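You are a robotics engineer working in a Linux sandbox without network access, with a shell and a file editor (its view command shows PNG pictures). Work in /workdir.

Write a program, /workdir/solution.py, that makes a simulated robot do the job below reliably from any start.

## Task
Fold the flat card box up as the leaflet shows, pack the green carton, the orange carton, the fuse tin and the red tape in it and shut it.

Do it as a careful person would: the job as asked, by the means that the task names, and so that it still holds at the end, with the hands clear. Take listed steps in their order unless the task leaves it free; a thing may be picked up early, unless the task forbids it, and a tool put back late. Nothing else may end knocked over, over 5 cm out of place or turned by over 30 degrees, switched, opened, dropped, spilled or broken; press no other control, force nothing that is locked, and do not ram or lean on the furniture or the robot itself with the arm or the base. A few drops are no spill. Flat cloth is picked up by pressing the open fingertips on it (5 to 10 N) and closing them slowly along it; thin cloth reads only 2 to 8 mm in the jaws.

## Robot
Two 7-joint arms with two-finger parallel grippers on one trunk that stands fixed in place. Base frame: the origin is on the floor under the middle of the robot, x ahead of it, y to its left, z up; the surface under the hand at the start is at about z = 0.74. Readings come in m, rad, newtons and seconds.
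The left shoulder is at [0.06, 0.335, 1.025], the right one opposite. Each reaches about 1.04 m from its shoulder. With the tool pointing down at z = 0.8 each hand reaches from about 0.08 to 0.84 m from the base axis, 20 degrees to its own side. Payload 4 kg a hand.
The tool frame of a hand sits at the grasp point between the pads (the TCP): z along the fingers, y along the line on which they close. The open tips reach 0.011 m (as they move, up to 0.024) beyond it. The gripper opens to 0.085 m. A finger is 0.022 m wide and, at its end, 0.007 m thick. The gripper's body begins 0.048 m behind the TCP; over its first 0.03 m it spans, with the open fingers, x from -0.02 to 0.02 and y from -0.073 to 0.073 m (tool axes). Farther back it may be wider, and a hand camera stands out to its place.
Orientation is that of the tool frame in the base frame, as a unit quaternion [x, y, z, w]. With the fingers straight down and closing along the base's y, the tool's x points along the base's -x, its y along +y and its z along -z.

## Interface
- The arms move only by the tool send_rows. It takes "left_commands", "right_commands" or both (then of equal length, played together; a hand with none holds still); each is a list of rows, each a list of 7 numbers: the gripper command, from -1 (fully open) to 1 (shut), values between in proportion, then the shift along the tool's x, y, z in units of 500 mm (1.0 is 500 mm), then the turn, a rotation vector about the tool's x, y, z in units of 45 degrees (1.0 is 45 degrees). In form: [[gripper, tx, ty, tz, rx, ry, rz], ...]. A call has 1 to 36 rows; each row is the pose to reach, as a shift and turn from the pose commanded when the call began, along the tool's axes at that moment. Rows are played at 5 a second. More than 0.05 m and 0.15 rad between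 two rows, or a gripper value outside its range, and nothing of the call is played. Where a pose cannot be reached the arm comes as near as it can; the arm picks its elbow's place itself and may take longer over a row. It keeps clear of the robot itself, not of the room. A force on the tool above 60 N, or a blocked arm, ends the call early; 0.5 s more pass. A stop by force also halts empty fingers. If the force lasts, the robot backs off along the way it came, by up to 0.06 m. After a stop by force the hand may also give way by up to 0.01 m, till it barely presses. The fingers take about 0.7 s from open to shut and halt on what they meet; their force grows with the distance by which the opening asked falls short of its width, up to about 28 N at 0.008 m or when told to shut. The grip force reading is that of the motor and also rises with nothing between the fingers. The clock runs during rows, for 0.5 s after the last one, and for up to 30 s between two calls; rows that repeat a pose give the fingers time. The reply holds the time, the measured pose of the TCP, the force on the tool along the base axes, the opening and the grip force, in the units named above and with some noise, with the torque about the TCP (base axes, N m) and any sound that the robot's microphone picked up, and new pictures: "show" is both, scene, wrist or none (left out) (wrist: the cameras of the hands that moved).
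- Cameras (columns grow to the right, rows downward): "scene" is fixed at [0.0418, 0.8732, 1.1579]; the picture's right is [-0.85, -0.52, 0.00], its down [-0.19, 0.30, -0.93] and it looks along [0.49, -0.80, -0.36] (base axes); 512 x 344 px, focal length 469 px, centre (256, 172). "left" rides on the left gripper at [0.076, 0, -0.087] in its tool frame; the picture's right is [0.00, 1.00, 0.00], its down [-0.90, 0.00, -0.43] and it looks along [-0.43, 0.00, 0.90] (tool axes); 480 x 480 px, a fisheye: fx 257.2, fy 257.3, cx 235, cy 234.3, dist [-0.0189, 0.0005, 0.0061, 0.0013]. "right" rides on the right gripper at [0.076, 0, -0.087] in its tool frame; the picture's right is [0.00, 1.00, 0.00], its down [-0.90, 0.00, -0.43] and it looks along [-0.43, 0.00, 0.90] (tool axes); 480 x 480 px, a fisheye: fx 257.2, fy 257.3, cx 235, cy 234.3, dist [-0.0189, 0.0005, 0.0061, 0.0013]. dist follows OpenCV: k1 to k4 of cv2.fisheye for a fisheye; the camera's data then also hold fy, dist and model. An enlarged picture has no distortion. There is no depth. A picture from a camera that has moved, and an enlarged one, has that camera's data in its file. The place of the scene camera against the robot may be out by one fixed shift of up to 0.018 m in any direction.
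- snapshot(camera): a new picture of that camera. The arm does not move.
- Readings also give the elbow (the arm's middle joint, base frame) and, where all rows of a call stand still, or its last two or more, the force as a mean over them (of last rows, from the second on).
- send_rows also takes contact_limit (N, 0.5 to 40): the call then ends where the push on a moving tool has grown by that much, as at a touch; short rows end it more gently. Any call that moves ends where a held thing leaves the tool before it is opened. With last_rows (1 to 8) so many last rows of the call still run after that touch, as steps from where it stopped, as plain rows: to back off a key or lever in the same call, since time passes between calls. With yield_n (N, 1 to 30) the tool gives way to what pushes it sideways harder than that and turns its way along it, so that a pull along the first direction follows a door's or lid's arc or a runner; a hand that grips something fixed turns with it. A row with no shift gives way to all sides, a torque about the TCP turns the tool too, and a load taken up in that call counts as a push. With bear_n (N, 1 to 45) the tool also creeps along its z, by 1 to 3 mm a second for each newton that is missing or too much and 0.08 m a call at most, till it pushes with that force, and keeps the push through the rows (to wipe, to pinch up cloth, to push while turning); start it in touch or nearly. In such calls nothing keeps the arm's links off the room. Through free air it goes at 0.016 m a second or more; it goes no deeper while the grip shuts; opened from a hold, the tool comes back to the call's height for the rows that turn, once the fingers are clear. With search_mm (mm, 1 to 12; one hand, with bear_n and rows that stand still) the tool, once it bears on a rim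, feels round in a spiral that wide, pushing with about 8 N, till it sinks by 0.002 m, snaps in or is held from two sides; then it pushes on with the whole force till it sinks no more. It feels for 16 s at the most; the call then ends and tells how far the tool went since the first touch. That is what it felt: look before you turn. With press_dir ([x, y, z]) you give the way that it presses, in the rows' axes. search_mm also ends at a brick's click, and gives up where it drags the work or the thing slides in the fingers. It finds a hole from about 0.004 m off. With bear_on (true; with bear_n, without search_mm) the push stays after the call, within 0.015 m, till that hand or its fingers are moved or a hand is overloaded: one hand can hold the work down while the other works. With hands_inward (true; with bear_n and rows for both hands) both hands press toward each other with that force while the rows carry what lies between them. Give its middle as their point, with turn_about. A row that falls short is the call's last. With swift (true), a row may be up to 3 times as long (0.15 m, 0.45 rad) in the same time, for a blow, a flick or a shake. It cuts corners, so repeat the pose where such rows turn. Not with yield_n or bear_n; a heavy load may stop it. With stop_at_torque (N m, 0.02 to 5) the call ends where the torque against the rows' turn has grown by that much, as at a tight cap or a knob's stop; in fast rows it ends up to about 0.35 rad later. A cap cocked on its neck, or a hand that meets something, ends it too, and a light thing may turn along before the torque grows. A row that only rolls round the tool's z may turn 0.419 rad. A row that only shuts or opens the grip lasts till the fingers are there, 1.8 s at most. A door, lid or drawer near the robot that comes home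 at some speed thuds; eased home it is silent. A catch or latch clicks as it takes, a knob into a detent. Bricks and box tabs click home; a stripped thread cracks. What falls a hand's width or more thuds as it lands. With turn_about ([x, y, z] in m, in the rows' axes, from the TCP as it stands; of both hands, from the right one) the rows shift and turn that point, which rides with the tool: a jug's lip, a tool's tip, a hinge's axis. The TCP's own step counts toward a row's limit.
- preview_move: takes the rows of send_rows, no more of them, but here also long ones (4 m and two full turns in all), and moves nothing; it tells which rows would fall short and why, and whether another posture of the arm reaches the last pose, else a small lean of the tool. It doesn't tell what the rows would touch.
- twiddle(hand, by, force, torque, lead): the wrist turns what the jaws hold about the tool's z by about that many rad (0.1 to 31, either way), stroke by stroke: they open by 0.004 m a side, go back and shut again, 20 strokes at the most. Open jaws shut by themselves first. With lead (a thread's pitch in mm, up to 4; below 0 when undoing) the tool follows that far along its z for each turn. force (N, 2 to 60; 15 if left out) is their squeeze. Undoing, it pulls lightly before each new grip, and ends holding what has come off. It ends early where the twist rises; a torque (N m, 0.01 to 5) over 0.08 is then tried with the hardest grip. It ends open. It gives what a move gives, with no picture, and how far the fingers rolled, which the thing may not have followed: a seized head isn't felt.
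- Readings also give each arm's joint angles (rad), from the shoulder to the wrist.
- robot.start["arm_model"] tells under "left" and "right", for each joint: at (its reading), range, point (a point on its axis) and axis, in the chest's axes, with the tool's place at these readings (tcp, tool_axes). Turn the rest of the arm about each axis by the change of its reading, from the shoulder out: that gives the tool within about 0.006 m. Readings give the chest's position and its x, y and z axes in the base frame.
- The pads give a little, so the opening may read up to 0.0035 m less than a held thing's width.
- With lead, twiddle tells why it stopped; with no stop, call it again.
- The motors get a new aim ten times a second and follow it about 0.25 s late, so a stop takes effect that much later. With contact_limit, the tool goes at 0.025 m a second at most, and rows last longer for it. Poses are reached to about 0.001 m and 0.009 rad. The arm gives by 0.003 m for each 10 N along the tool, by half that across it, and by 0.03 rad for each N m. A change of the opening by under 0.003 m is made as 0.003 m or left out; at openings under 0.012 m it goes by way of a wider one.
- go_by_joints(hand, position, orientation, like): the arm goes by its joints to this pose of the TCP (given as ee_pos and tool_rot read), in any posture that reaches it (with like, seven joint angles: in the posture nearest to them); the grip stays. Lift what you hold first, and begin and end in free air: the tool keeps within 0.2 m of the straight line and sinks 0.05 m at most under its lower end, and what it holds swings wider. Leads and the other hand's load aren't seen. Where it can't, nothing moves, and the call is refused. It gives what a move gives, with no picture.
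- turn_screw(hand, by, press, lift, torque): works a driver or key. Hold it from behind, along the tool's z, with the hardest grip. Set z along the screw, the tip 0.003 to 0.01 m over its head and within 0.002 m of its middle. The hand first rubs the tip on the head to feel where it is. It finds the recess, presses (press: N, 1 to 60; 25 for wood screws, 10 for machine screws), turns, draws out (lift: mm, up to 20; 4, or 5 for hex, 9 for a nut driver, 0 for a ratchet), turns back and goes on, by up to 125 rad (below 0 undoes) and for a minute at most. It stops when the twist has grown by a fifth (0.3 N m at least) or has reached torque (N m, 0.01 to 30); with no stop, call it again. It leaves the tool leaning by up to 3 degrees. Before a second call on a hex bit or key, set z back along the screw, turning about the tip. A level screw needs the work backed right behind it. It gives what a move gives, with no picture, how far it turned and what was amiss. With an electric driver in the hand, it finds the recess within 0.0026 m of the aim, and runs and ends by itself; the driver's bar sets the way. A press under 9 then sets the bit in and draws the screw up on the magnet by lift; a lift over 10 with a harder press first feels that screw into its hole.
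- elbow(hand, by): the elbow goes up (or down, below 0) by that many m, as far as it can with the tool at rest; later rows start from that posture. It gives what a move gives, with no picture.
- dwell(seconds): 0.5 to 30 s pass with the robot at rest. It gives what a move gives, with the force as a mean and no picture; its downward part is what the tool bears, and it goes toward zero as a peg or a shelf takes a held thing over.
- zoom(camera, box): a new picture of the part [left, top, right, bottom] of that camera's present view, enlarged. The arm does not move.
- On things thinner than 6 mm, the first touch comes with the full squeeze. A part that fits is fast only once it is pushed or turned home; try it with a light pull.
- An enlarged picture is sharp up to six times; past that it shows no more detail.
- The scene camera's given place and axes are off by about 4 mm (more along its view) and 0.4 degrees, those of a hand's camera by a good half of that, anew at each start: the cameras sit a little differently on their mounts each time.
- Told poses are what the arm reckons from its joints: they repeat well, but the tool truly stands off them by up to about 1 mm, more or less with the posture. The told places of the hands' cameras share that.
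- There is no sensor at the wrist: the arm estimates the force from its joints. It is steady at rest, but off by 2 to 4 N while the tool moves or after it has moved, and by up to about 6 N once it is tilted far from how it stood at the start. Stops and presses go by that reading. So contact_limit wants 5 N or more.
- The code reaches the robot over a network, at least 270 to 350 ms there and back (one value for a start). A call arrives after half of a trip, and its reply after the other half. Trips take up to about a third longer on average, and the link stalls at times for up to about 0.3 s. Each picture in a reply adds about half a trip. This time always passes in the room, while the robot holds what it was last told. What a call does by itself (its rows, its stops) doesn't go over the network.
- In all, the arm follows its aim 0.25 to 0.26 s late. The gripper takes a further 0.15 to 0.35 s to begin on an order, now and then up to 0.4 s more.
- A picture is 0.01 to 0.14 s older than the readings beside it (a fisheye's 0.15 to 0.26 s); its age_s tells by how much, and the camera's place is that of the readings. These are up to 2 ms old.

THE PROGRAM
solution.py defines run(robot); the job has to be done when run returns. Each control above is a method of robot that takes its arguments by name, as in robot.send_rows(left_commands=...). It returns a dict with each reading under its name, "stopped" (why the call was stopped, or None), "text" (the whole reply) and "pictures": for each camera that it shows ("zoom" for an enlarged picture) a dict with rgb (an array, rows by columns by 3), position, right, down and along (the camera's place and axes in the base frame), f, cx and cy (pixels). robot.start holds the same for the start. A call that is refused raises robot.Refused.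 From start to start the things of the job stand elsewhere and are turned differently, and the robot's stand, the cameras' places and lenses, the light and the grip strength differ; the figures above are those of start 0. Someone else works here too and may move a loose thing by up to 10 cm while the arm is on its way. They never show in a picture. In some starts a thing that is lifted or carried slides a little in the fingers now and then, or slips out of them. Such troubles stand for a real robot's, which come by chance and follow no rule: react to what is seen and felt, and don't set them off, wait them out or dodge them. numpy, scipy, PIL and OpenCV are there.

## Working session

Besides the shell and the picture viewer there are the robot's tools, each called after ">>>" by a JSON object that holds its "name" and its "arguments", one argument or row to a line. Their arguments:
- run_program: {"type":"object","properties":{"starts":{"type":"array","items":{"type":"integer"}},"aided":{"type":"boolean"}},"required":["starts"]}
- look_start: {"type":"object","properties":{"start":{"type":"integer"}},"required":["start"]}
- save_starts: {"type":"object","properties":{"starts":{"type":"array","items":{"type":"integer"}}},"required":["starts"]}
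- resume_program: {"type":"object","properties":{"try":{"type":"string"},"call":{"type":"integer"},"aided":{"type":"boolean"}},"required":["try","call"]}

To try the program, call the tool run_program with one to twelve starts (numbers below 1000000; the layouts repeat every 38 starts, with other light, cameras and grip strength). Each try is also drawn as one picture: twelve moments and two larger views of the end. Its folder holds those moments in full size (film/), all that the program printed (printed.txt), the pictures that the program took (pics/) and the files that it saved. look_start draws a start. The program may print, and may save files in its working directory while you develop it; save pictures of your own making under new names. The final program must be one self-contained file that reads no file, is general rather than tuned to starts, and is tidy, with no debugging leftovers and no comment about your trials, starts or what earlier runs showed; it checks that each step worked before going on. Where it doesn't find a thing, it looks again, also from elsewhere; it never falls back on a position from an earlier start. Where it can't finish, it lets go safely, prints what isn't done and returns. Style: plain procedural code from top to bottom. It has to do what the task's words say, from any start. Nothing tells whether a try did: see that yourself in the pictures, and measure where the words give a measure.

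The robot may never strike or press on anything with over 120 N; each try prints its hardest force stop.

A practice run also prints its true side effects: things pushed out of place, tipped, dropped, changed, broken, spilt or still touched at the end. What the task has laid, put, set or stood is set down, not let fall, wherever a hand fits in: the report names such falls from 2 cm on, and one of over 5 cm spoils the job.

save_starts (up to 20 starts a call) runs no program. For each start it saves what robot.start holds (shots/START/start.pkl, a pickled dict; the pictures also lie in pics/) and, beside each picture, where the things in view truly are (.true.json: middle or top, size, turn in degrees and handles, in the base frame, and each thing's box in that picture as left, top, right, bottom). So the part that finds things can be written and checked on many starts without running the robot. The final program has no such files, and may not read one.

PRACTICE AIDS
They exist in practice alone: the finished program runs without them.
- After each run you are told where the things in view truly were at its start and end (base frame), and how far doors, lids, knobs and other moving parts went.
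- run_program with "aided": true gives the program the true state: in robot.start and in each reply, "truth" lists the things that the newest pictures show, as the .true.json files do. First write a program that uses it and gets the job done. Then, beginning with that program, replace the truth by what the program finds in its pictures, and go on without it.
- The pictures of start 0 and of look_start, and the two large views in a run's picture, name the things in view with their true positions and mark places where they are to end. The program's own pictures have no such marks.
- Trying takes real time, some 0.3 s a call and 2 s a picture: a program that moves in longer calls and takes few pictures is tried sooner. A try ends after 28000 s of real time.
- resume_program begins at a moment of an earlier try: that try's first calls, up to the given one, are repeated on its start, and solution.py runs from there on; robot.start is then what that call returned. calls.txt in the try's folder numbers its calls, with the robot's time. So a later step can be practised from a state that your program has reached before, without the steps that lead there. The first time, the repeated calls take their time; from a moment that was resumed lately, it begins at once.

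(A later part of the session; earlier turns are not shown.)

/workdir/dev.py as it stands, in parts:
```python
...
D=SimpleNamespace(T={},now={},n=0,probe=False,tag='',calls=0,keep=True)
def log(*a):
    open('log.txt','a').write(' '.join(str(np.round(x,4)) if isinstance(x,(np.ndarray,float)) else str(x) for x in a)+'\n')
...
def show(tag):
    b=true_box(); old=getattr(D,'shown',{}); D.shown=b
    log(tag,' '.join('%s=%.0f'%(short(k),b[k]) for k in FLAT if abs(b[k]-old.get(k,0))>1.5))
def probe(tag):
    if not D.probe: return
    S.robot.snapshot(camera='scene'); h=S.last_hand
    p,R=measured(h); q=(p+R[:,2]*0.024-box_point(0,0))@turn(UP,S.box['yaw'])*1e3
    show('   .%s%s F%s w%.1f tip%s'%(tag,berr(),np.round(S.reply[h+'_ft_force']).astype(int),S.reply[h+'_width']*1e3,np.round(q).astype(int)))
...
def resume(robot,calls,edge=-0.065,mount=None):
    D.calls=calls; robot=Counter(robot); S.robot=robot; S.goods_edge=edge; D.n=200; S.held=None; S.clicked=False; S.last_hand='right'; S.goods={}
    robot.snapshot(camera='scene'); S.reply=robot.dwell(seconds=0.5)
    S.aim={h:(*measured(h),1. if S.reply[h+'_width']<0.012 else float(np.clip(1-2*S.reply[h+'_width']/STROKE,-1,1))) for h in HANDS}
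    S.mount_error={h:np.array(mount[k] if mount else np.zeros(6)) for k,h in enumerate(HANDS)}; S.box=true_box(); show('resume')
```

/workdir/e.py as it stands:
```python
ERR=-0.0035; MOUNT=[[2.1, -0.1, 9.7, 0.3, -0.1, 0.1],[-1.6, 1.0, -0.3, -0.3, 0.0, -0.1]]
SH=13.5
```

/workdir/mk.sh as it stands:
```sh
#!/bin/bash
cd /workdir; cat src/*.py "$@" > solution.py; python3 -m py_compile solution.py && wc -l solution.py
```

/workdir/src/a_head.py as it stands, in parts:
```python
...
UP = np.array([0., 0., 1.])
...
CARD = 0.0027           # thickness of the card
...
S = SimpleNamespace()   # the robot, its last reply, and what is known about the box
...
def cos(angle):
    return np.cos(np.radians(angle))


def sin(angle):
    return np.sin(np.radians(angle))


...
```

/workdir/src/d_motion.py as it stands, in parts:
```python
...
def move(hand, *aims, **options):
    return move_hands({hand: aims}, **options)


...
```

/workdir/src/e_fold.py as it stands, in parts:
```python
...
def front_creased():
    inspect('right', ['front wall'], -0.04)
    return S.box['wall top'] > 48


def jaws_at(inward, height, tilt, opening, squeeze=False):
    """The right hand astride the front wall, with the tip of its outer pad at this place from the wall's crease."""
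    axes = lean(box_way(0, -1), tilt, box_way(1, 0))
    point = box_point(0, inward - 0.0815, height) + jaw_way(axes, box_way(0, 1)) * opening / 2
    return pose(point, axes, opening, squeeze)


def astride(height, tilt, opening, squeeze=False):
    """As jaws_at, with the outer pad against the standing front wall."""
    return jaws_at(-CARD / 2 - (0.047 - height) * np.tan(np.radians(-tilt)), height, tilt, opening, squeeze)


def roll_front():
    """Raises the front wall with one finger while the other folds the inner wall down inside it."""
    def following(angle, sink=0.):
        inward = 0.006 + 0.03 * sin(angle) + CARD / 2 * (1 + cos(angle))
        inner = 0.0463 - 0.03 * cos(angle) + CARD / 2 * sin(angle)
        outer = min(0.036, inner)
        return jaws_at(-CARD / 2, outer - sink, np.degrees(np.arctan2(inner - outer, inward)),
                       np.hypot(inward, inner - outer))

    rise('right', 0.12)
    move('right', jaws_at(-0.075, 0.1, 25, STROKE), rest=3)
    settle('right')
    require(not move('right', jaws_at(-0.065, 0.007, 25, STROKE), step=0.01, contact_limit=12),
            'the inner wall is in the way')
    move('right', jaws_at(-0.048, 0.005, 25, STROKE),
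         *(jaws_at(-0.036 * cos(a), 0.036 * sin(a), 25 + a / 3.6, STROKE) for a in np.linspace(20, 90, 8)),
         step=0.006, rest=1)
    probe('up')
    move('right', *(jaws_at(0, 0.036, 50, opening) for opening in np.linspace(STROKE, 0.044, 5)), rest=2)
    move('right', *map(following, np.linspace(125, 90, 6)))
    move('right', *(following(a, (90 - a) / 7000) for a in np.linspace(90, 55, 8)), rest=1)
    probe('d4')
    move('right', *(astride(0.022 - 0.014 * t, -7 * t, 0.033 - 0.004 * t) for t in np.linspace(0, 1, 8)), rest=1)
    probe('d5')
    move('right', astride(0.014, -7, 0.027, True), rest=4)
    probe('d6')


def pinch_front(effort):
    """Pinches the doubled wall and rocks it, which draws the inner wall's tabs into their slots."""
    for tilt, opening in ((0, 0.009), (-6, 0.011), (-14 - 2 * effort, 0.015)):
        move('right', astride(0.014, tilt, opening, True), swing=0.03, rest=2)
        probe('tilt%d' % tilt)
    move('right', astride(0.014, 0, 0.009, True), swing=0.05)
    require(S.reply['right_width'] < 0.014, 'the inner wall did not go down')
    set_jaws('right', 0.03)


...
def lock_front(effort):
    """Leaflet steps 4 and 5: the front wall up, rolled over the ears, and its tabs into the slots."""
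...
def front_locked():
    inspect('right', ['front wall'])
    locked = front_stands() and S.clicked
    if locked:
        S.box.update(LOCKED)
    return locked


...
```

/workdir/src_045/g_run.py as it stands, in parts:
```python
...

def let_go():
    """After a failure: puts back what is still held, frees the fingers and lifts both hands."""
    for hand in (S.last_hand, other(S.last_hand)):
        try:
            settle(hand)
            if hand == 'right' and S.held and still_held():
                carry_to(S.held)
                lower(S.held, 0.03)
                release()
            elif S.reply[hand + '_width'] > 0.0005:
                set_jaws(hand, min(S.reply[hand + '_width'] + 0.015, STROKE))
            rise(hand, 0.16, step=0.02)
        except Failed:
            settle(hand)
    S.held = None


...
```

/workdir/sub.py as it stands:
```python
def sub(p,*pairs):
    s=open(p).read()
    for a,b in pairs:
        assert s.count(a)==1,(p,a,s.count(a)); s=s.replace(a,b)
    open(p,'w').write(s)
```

View /workdir/m.png

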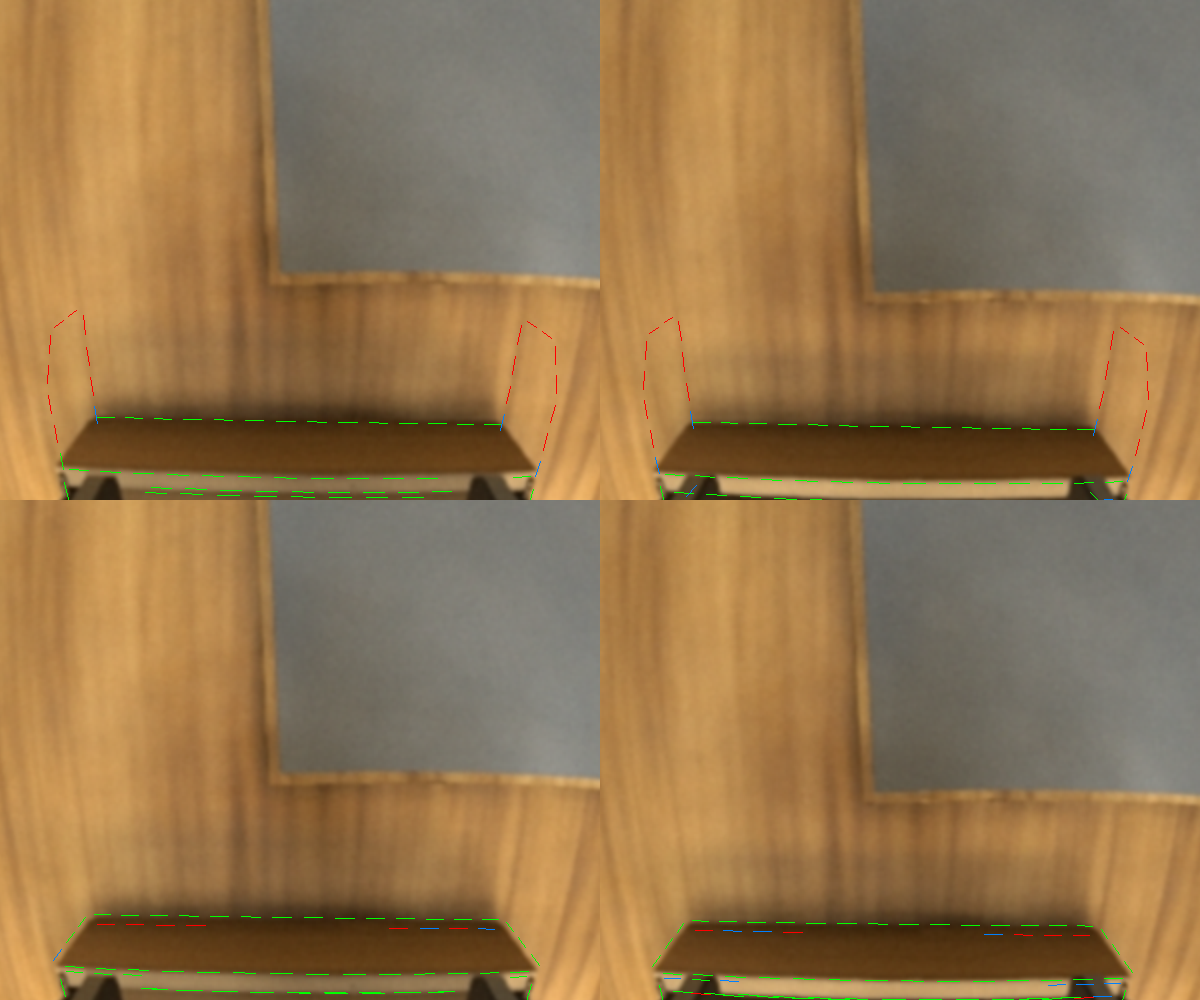

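```bash
cd /workdir && python3 - <<'E'
from sub import sub
sub('src/e_fold.py',
("    return jaws_at(-CARD / 2 - (0.047 - height) * np.tan(np.radians(-tilt)), height, tilt, opening, squeeze)",
 "    return jaws_at(-CARD / 2 - (0.047 - height) * max(0, -sin(tilt)), height, tilt, opening, squeeze)"),
('''    for tilt, opening in ((0, 0.009), (-6, 0.011), (-14 - 2 * effort, 0.015)):
''','''    for tilt in (0, 7, 14):
        if S.reply['right_width'] > 0.013:
            move('right', astride(0.014, tilt, S.reply['right_width'], True), swing=0.03, rest=2)
            probe('lift%d' % tilt)
    for tilt, opening in ((0, 0.009), (-6, 0.011), (-14 - 2 * effort, 0.015)):
'''))
E
cat > x2.py <<'E'
def run(robot):
    resume(robot,127,-0.12,[[2.1, -2.6, 3.0, -0.0, -0.1, -0.0],[0.1, -1.6, 1.7, 0.1, 0.2, 0.1]]); D.probe=True
    S.box['y']+=ERR
    globals()['box_stayed']=lambda h:True
    try:
        lock_front(0); front_locked(); show('end')
    except Failed as e: log('GAVE UP',e)
E
echo "ERR=0.0005" > e.py; ./mk.sh dev.py e.py x2.py; grep -B3 -A1 "^lock_front" runs/045_start17/log.txt
```

```text
1441 solution.py
crease_front call 106
  look19 l 0.78 e(-0.8,-2.2,-0.1) (0.517,0.089,-1) 
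  look20 r 0.72 e(-0.3,1.0,-0.1)  FW5/0 WT54/61 IW4/3
lock_front call 127
  look21 l 0.66/0.66 e(-0.6,-1.6,-0.0) (0.516,0.090,-1) 
```

>>> {"name": "resume_program", "arguments": {
  "try": "045_start17",
  "call": 127,
  "aided": true
}}

```text
start 17: the program ran to its end; ended at 358 s after 32 calls; force stops 0; side effects: spares is still touched; spares inner is still touched; spares roll is still touched; picture: runs/051_start17/film.png
truly, at the start (base frame, m): flat card box middle [0.372, 0.089, 0.741], turned 11.0 degrees; green carton middle [0.42, -0.358, 0.765], turned -93.0 degrees; flat card box inside top [0.371, 0.091, 0.743], turned 11.0 degrees; orange carton middle [0.336, -0.355, 0.763], turned -93.0 degrees; fuse tin middle [0.425, -0.242, 0.761], turned 177.0 degrees; red tape middle [0.341, -0.238, 0.76], turned 177.0 degrees; flat card box front wall middle [0.391, -0.013, 0.741], turned to -0.0 degrees (shut 90.0, open 0.0); flat card box wall top middle [0.396, -0.039, 0.741], turned to -0.0 degrees (shut 90.0, open 0.0); flat card box inner wall middle [0.401, -0.064, 0.741], turned to 0.0 degrees (shut 90.0, open 0.0); flat card box left front ear middle [0.275, -0.038, 0.741], turned to -0.0 degrees (shut 90.0, open 0.0); flat card box left side middle [0.255, 0.067, 0.741], turned to 0.0 degrees (shut 90.0, open 0.0); flat card box right front ear middle [0.509, 0.007, 0.741], turned to -0.0 degrees (shut 90.0, open 0.0); flat card box right side middle [0.489, 0.111, 0.741], turned to 0.0 degrees (shut 90.0, open 0.0); small goods board middle [0.381, -0.295, 0.745], turned 177.0 degrees; flat card box back wall middle [0.352, 0.191, 0.741], turned to -0.0 degrees (shut 90.0, open 0.0); flat card box left back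 ear middle [0.235, 0.168, 0.741], turned to 0.0 degrees (shut 90.0, open 0.0)
truly, at the end (base frame, m): flat card box middle [0.517, 0.091, 0.741], turned -1.0 degrees; green carton middle [0.42, -0.358, 0.765], turned -93.0 degrees; flat card box inside top [0.517, 0.093, 0.743], turned -1.0 degrees; orange carton middle [0.336, -0.355, 0.763], turned -93.0 degrees; fuse tin middle [0.425, -0.242, 0.761], turned 177.0 degrees; red tape middle [0.341, -0.238, 0.76], turned 177.0 degrees; flat card box wall top middle [0.516, 0.012, 0.786], turned to 97.0 degrees (shut 90.0, open 0.0); flat card box inner wall middle [0.516, 0.028, 0.768], turned to 49.0 degrees (shut 90.0, open 0.0); flat card box front wall middle [0.516, 0.009, 0.764], turned to 88.2 degrees (shut 90.0, open 0.0); flat card box left front ear middle [0.449, 0.013, 0.763], turned to 89.6 degrees (shut 90.0, open 0.0); flat card box back wall middle [0.518, 0.195, 0.742], turned to 0.1 degrees (shut 90.0, open 0.0); flat card box right front ear middle [0.583, 0.012, 0.763], turned to 89.5 degrees (shut 90.0, open 0.0); flat card box left back ear middle [0.448, 0.172, 0.763], turned to 85.9 degrees (shut 90.0, open 0.0); flat card box right back ear middle [0.589, 0.171, 0.763], turned to 84.9 degrees (shut 90.0, open 0.0); flat card box left side middle [0.421, 0.092, 0.764], turned to 91.7 degrees (shut 90.0, open 0.0); flat card box right side middle [0.613, 0.09, 0.764], turned to 91.7 degrees (shut 90.0, open 0.0)
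truly, parts that move: flat card box front wall turns from 90 (shut) to 0 (open) degrees: -0 at the start, -0 to 90.9 on the way, 88.2 at the end; flat card box wall top turns from 90 (shut) to 0 (open) degrees: -0 at the start, -0 to 120 on the way, 97 at the end; flat card box inner wall turns from 90 (shut) to 0 (open) degrees: 0 at the start, 0 to 60.6 on the way, 49 at the end; flat card box left front ear turns from 90 (shut) to 0 (open) degrees: -0 at the start, -78.9 to 166.3 on the way, 89.6 at the end; flat card box left side turns from 90 (shut) to 0 (open) degrees: 0 at the start, 0 to 161.2 on the way, 91.7 at the end; flat card box right front ear turns from 90 (shut) to 0 (open) degrees: -0 at the start, -77.2 to 160.3 on the way, 89.5 at the end; flat card box right side turns from 90 (shut) to 0 (open) degrees: 0 at the start, 0 to 160.5 on the way, 91.7 at the end; flat card box back wall turns from 90 (shut) to 0 (open) degrees: -0 at the start, -0.2 to 0.1 on the way, 0.1 at the end
```

```bash
cd /workdir; cut -c1-190 runs/051_start17/log.txt
```

```text
resume WT=61 IW=3 LS=83 LFE=87 LBE=86 RS=83 RFE=84 RBE=85
   .upe(-1.2,-3.1,-0.7) F[-1 -3  5] w84.8 tip[  2 -46  63] FW=84 WT=67 LFE=92 RFE=91
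   .d4e(-1.2,-3.1,-0.7) F[-6 -7 27] w37.2 tip[  1 -68  40] FW=91 WT=97 IW=10 LS=92 LFE=97 RS=92 RFE=97
   .d5e(-1.2,-2.9,-0.5) F[ 1  6 13] w34.4 tip[  2 -66  15] IW=57 LFE=90 RFE=90
   .d6e(-1.2,-2.7,-0.5) F[3 8 5] w34.4 tip[  1 -68  15] FW=89 IW=61
   .lift0e(-1.2,-2.7,-0.5) F[1 3 6] w34.4 tip[  1 -65  16] IW=54
   .lift7e(-1.2,-2.5,-0.7) F[2 7 4] w34.4 tip[  1 -62  18] IW=48
   .lift14e(-1.2,-2.3,-0.7) F[-1  6  4] w34.4 tip[  0 -62  20] IW=45
   .tilt0e(-1.2,-2.1,-0.7) F[2 2 2] w34.4 tip[ -1 -69  20] IW=56
   .tilt-6e(-1.2,-1.9,-0.5) F[ 3 12 10] w34.4 tip[ -1 -71  19] IW=60
   .tilt-14e(-1.2,-1.5,-0.7) F[ 1 15 13] w33.6 tip[ -1 -72  21] 
  FAILED the inner wall did not go down call 159
GAVE UP the inner wall did not go down
```

```bash
cd /workdir && python3 - <<'E'
from sub import sub
sub('src/e_fold.py',
('''    for tilt in (0, 7, 14):
        if S.reply['right_width'] > 0.013:
            move('right', astride(0.014, tilt, S.reply['right_width'], True), swing=0.03, rest=2)
            probe('lift%d' % tilt)
''',''),
("(0.047 - height) * max(0, -sin(tilt))","(0.047 - height) * sin(-tilt)"),
("        inward = 0.006 + 0.03 * sin(angle)","        inward = 0.006 + 0.034 * sin(angle)"),
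("        inner = 0.0463 - 0.03 * cos(angle)","        inner = 0.0463 - 0.034 * cos(angle)"),
("astride(0.022 - 0.014 * t, -7 * t, 0.033 - 0.004 * t)","astride(0.022 - 0.014 * t, -7 * t, 0.037 - 0.007 * t)"),
("    move('right', *map(following, np.linspace(125, 90, 6)))\n","    move('right', *map(following, np.linspace(125, 90, 6)))\n    probe('d3')\n"))
sub('x2.py',("    S.box['y']+=ERR\n","    S.box.update({'left front ear':86,'right front ear':86}); front_creased(); S.box['y']+=ERR\n"),("lock_front(0); front_locked(); show('end')","lock_front(0); show('end')"),("log('GAVE UP',e)","let_go()"))
E
echo "ERR=-0.002" > e.py; ./mk.sh dev.py e.py x2.py
```

```text
1438 solution.py
```

>>> {"name": "resume_program", "arguments": {
  "try": "045_start17",
  "call": 127,
  "aided": true
}}

```text
start 17: the program ran to its end; ended at 361 s after 33 calls; force stops 0; side effects: none; picture: runs/052_start17/film.png
truly, at the start (base frame, m): flat card box middle [0.372, 0.089, 0.741], turned 11.0 degrees; green carton middle [0.42, -0.358, 0.765], turned -93.0 degrees; flat card box inside top [0.371, 0.091, 0.743], turned 11.0 degrees; orange carton middle [0.336, -0.355, 0.763], turned -93.0 degrees; fuse tin middle [0.425, -0.242, 0.761], turned 177.0 degrees; red tape middle [0.341, -0.238, 0.76], turned 177.0 degrees; flat card box front wall middle [0.391, -0.013, 0.741], turned to -0.0 degrees (shut 90.0, open 0.0); flat card box wall top middle [0.396, -0.039, 0.741], turned to -0.0 degrees (shut 90.0, open 0.0); flat card box inner wall middle [0.401, -0.064, 0.741], turned to 0.0 degrees (shut 90.0, open 0.0); flat card box left front ear middle [0.275, -0.038, 0.741], turned to -0.0 degrees (shut 90.0, open 0.0); flat card box left side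 middle [0.255, 0.067, 0.741], turned to 0.0 degrees (shut 90.0, open 0.0); flat card box right front ear middle [0.509, 0.007, 0.741], turned to -0.0 degrees (shut 90.0, open 0.0); flat card box right side middle [0.489, 0.111, 0.741], turned to 0.0 degrees (shut 90.0, open 0.0); small goods board middle [0.381, -0.295, 0.745], turned 177.0 degrees; flat card box back wall middle [0.352, 0.191, 0.741], turned to -0.0 degrees (shut 90.0, open 0.0); flat card box left back ear middle [0.235, 0.168, 0.741], turned to 0.0 degrees (shut 90.0, open 0.0)
truly, at the end (base frame, m): flat card box middle [0.516, 0.09, 0.742], turned -1.0 degrees; green carton middle [0.42, -0.358, 0.765], turned -93.0 degrees; flat card box inside top [0.516, 0.092, 0.743], turned -1.0 degrees; orange carton middle [0.336, -0.355, 0.763], turned -93.0 degrees; fuse tin middle [0.425, -0.242, 0.761], turned 177.0 degrees; red tape middle [0.341, -0.238, 0.76], turned 177.0 degrees; flat card box inner wall middle [0.514, 0.002, 0.795], turned to 34.3 degrees (shut 90.0, open 0.0); flat card box wall top middle [0.514, -0.018, 0.78], turned to 61.5 degrees (shut 90.0, open 0.0); flat card box front wall middle [0.514, -0.005, 0.759], turned to 51.6 degrees (shut 90.0, open 0.0); flat card box left back ear middle [0.446, 0.171, 0.763], turned to 85.9 degrees (shut 90.0, open 0.0); flat card box right back ear middle [0.588, 0.17, 0.764], turned to 84.9 degrees (shut 90.0, open 0.0); flat card box left front ear middle [0.447, 0.012, 0.763], turned to 88.5 degrees (shut 90.0, open 0.0); flat card box right front ear middle [0.582, 0.01, 0.764], turned to 87.7 degrees (shut 90.0, open 0.0); flat card box left side middle [0.42, 0.092, 0.764], turned to 91.6 degrees (shut 90.0, open 0.0); flat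 card box right side middle [0.612, 0.089, 0.764], turned to 90.6 degrees (shut 90.0, open 0.0); flat card box back wall middle [0.517, 0.194, 0.742], turned to 0.0 degrees (shut 90.0, open 0.0)
truly, parts that move: flat card box front wall turns from 90 (shut) to 0 (open) degrees: -0 at the start, -0 to 90.9 on the way, 51.6 at the end; flat card box wall top turns from 90 (shut) to 0 (open) degrees: -0 at the start, -0 to 97.8 on the way, 61.5 at the end; flat card box inner wall turns from 90 (shut) to 0 (open) degrees: 0 at the start, 0 to 60.9 on the way, 34.3 at the end; flat card box left front ear turns from 90 (shut) to 0 (open) degrees: -0 at the start, -0 to 98.4 on the way, 88.5 at the end; flat card box left side turns from 90 (shut) to 0 (open) degrees: 0 at the start, 0 to 91.7 on the way, 91.6 at the end; flat card box right front ear turns from 90 (shut) to 0 (open) degrees: -0 at the start, -0 to 98.3 on the way, 87.7 at the end; flat card box right side turns from 90 (shut) to 0 (open) degrees: 0 at the start, 0 to 91.7 on the way, 90.6 at the end; flat card box back wall turns from 90 (shut) to 0 (open) degrees: -0 at the start, -0 to -0 on the way, 0 at the end
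```

```bash
cd /workdir; cut -c1-190 runs/052_start17/log.txt; echo "ERR=0.002" > e.py; ./mk.sh dev.py e.py x2.py
```

```text
resume WT=61 IW=3 LS=83 LFE=87 LBE=86 RS=83 RFE=84 RBE=85
  look201 r 0.86 e(-0.0,0.2,-0.1)  FW5/0 WT56/61 IW4/3
   .upe(-1.2,-3.2,-0.6) F[-3 -4  6] w84.8 tip[  1 -46  63] FW=85 WT=66 LFE=93 RFE=91
   .d3e(-1.2,-3.2,-0.6) F[-2 -4  7] w44.4 tip[  0 -63  44] FW=91 WT=79 IW=6 LS=87 LFE=98 RS=87 RFE=98
   .d4e(-1.2,-3.2,-0.6) F[-1  0 17] w39.2 tip[  1 -61  33] WT=97 IW=22 LS=92 LFE=95 RS=92 RFE=95
   .d5e(-1.2,-3.2,-0.6) F[ 2  8 16] w34.8 tip[  1 -63  17] IW=54 LFE=90 RFE=90
   .d6e(-1.4,-3.0,-0.4) F[2 7 3] w34.8 tip[  0 -68  14] IW=60
   .tilt0e(-1.4,-2.6,-0.6) F[ 0 10  2] w34.8 tip[ -1 -70  17] 
   .tilt-6e(-1.4,-1.2,-0.4) F[ 1 12  7] w34.8 tip[ -1 -72  18] 
   .tilt-14e(-1.4,-1.0,-0.4) F[ 3 13 11] w34.8 tip[ -1 -72  19] 
  FAILED the inner wall did not go down call 156
1438 solution.py
```

>>> {"name": "resume_program", "arguments": {
  "try": "045_start17",
  "call": 127,
  "aided": true
}}

```text
start 17: the program ran to its end; ended at 328 s after 13 calls; force stops 0; side effects: none; picture: runs/053_start17/film.png
truly, at the start (base frame, m): flat card box middle [0.372, 0.089, 0.741], turned 11.0 degrees; green carton middle [0.42, -0.358, 0.765], turned -93.0 degrees; flat card box inside top [0.371, 0.091, 0.743], turned 11.0 degrees; orange carton middle [0.336, -0.355, 0.763], turned -93.0 degrees; fuse tin middle [0.425, -0.242, 0.761], turned 177.0 degrees; red tape middle [0.341, -0.238, 0.76], turned 177.0 degrees; flat card box front wall middle [0.391, -0.013, 0.741], turned to -0.0 degrees (shut 90.0, open 0.0); flat card box wall top middle [0.396, -0.039, 0.741], turned to -0.0 degrees (shut 90.0, open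 0.0); flat card box inner wall middle [0.401, -0.064, 0.741], turned to 0.0 degrees (shut 90.0, open 0.0); flat card box left front ear middle [0.275, -0.038, 0.741], turned to -0.0 degrees (shut 90.0, open 0.0); flat card box left side middle [0.255, 0.067, 0.741], turned to 0.0 degrees (shut 90.0, open 0.0); flat card box right front ear middle [0.509, 0.007, 0.741], turned to -0.0 degrees (shut 90.0, open 0.0); flat card box right side middle [0.489, 0.111, 0.741], turned to 0.0 degrees (shut 90.0, open 0.0); small goods board middle [0.381, -0.295, 0.745], turned 177.0 degrees; flat card box back wall middle [0.352, 0.191, 0.741], turned to -0.0 degrees (shut 90.0, open 0.0); flat card box left back ear middle [0.235, 0.168, 0.741], turned to 0.0 degrees (shut 90.0, open 0.0)
truly, at the end (base frame, m): flat card box middle [0.515, 0.092, 0.742], turned -1.0 degrees; green carton middle [0.42, -0.358, 0.765], turned -93.0 degrees; flat card box inside top [0.515, 0.093, 0.743], turned -1.0 degrees; orange carton middle [0.336, -0.355, 0.763], turned -93.0 degrees; fuse tin middle [0.425, -0.242, 0.761], turned 177.0 degrees; red tape middle [0.341, -0.238, 0.76], turned 177.0 degrees; flat card box inner wall middle [0.512, -0.048, 0.767], turned to 2.8 degrees (shut 90.0, open 0.0); flat card box left back ear middle [0.442, 0.173, 0.767], turned to 85.9 degrees (shut 90.0, open 0.0); flat card box right back ear middle [0.59, 0.17, 0.767], turned to 84.9 degrees (shut 90.0, open 0.0); flat card box right front ear middle [0.584, 0.009, 0.767], turned to 84.3 degrees (shut 90.0, open 0.0); flat card box left front ear middle [0.442, 0.013, 0.767], turned to 87.0 degrees (shut 90.0, open 0.0); flat card box wall top middle [0.512, -0.037, 0.745], turned to 60.6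 degrees (shut 90.0, open 0.0); flat card box back wall middle [0.517, 0.196, 0.742], turned to 0.0 degrees (shut 90.0, open 0.0); flat card box front wall middle [0.512, -0.013, 0.742], turned to 0.0 degrees (shut 90.0, open 0.0); flat card box left side middle [0.415, 0.094, 0.764], turned to 82.7 degrees (shut 90.0, open 0.0); flat card box right side middle [0.614, 0.089, 0.764], turned to 83.0 degrees (shut 90.0, open 0.0)
truly, parts that move: flat card box front wall turns from 90 (shut) to 0 (open) degrees: -0 at the start, -0 to 0.1 on the way, 0 at the end; flat card box wall top turns from 90 (shut) to 0 (open) degrees: -0 at the start, -0 to 62.4 on the way, 60.6 at the end; flat card box inner wall turns from 90 (shut) to 0 (open) degrees: 0 at the start, 0 to 2.9 on the way, 2.8 at the end; flat card box left front ear turns from 90 (shut) to 0 (open) degrees: -0 at the start, -0 to 87 on the way, 87 at the end; flat card box left side turns from 90 (shut) to 0 (open) degrees: 0 at the start, 0 to 82.7 on the way, 82.7 at the end; flat card box right front ear turns from 90 (shut) to 0 (open) degrees: -0 at the start, -0 to 84.3 on the way, 84.3 at the end; flat card box right side turns from 90 (shut) to 0 (open) degrees: 0 at the start, 0 to 83 on the way, 83 at the end; flat card box back wall turns from 90 (shut) to 0 (open) degrees: -0 at the start, -0 to -0 on the way, 0 at the end
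```

```bash
cd /workdir; cut -c1-190 runs/053_start17/log.txt
```

```text
resume WT=61 IW=3 LS=83 LFE=87 LBE=86 RS=83 RFE=84 RBE=85
  look201 r 0.86 e(-0.0,0.3,-0.1)  FW5/0 WT57/61 IW4/3
  FAILED the inner wall is in the way call 137
```

```bash
cd /workdir && wc -l src/*.py && cat mk.sh
```

```text
  130 src/a_head.py
  313 src/b_vision.py
  270 src/d_motion.py
  369 src/e_fold.py
  183 src/f_pack.py
   73 src/g_run.py
 1338 total
#!/bin/bash
cd /workdir; cat src/*.py "$@" > solution.py; python3 -m py_compile solution.py && wc -l solution.py
```

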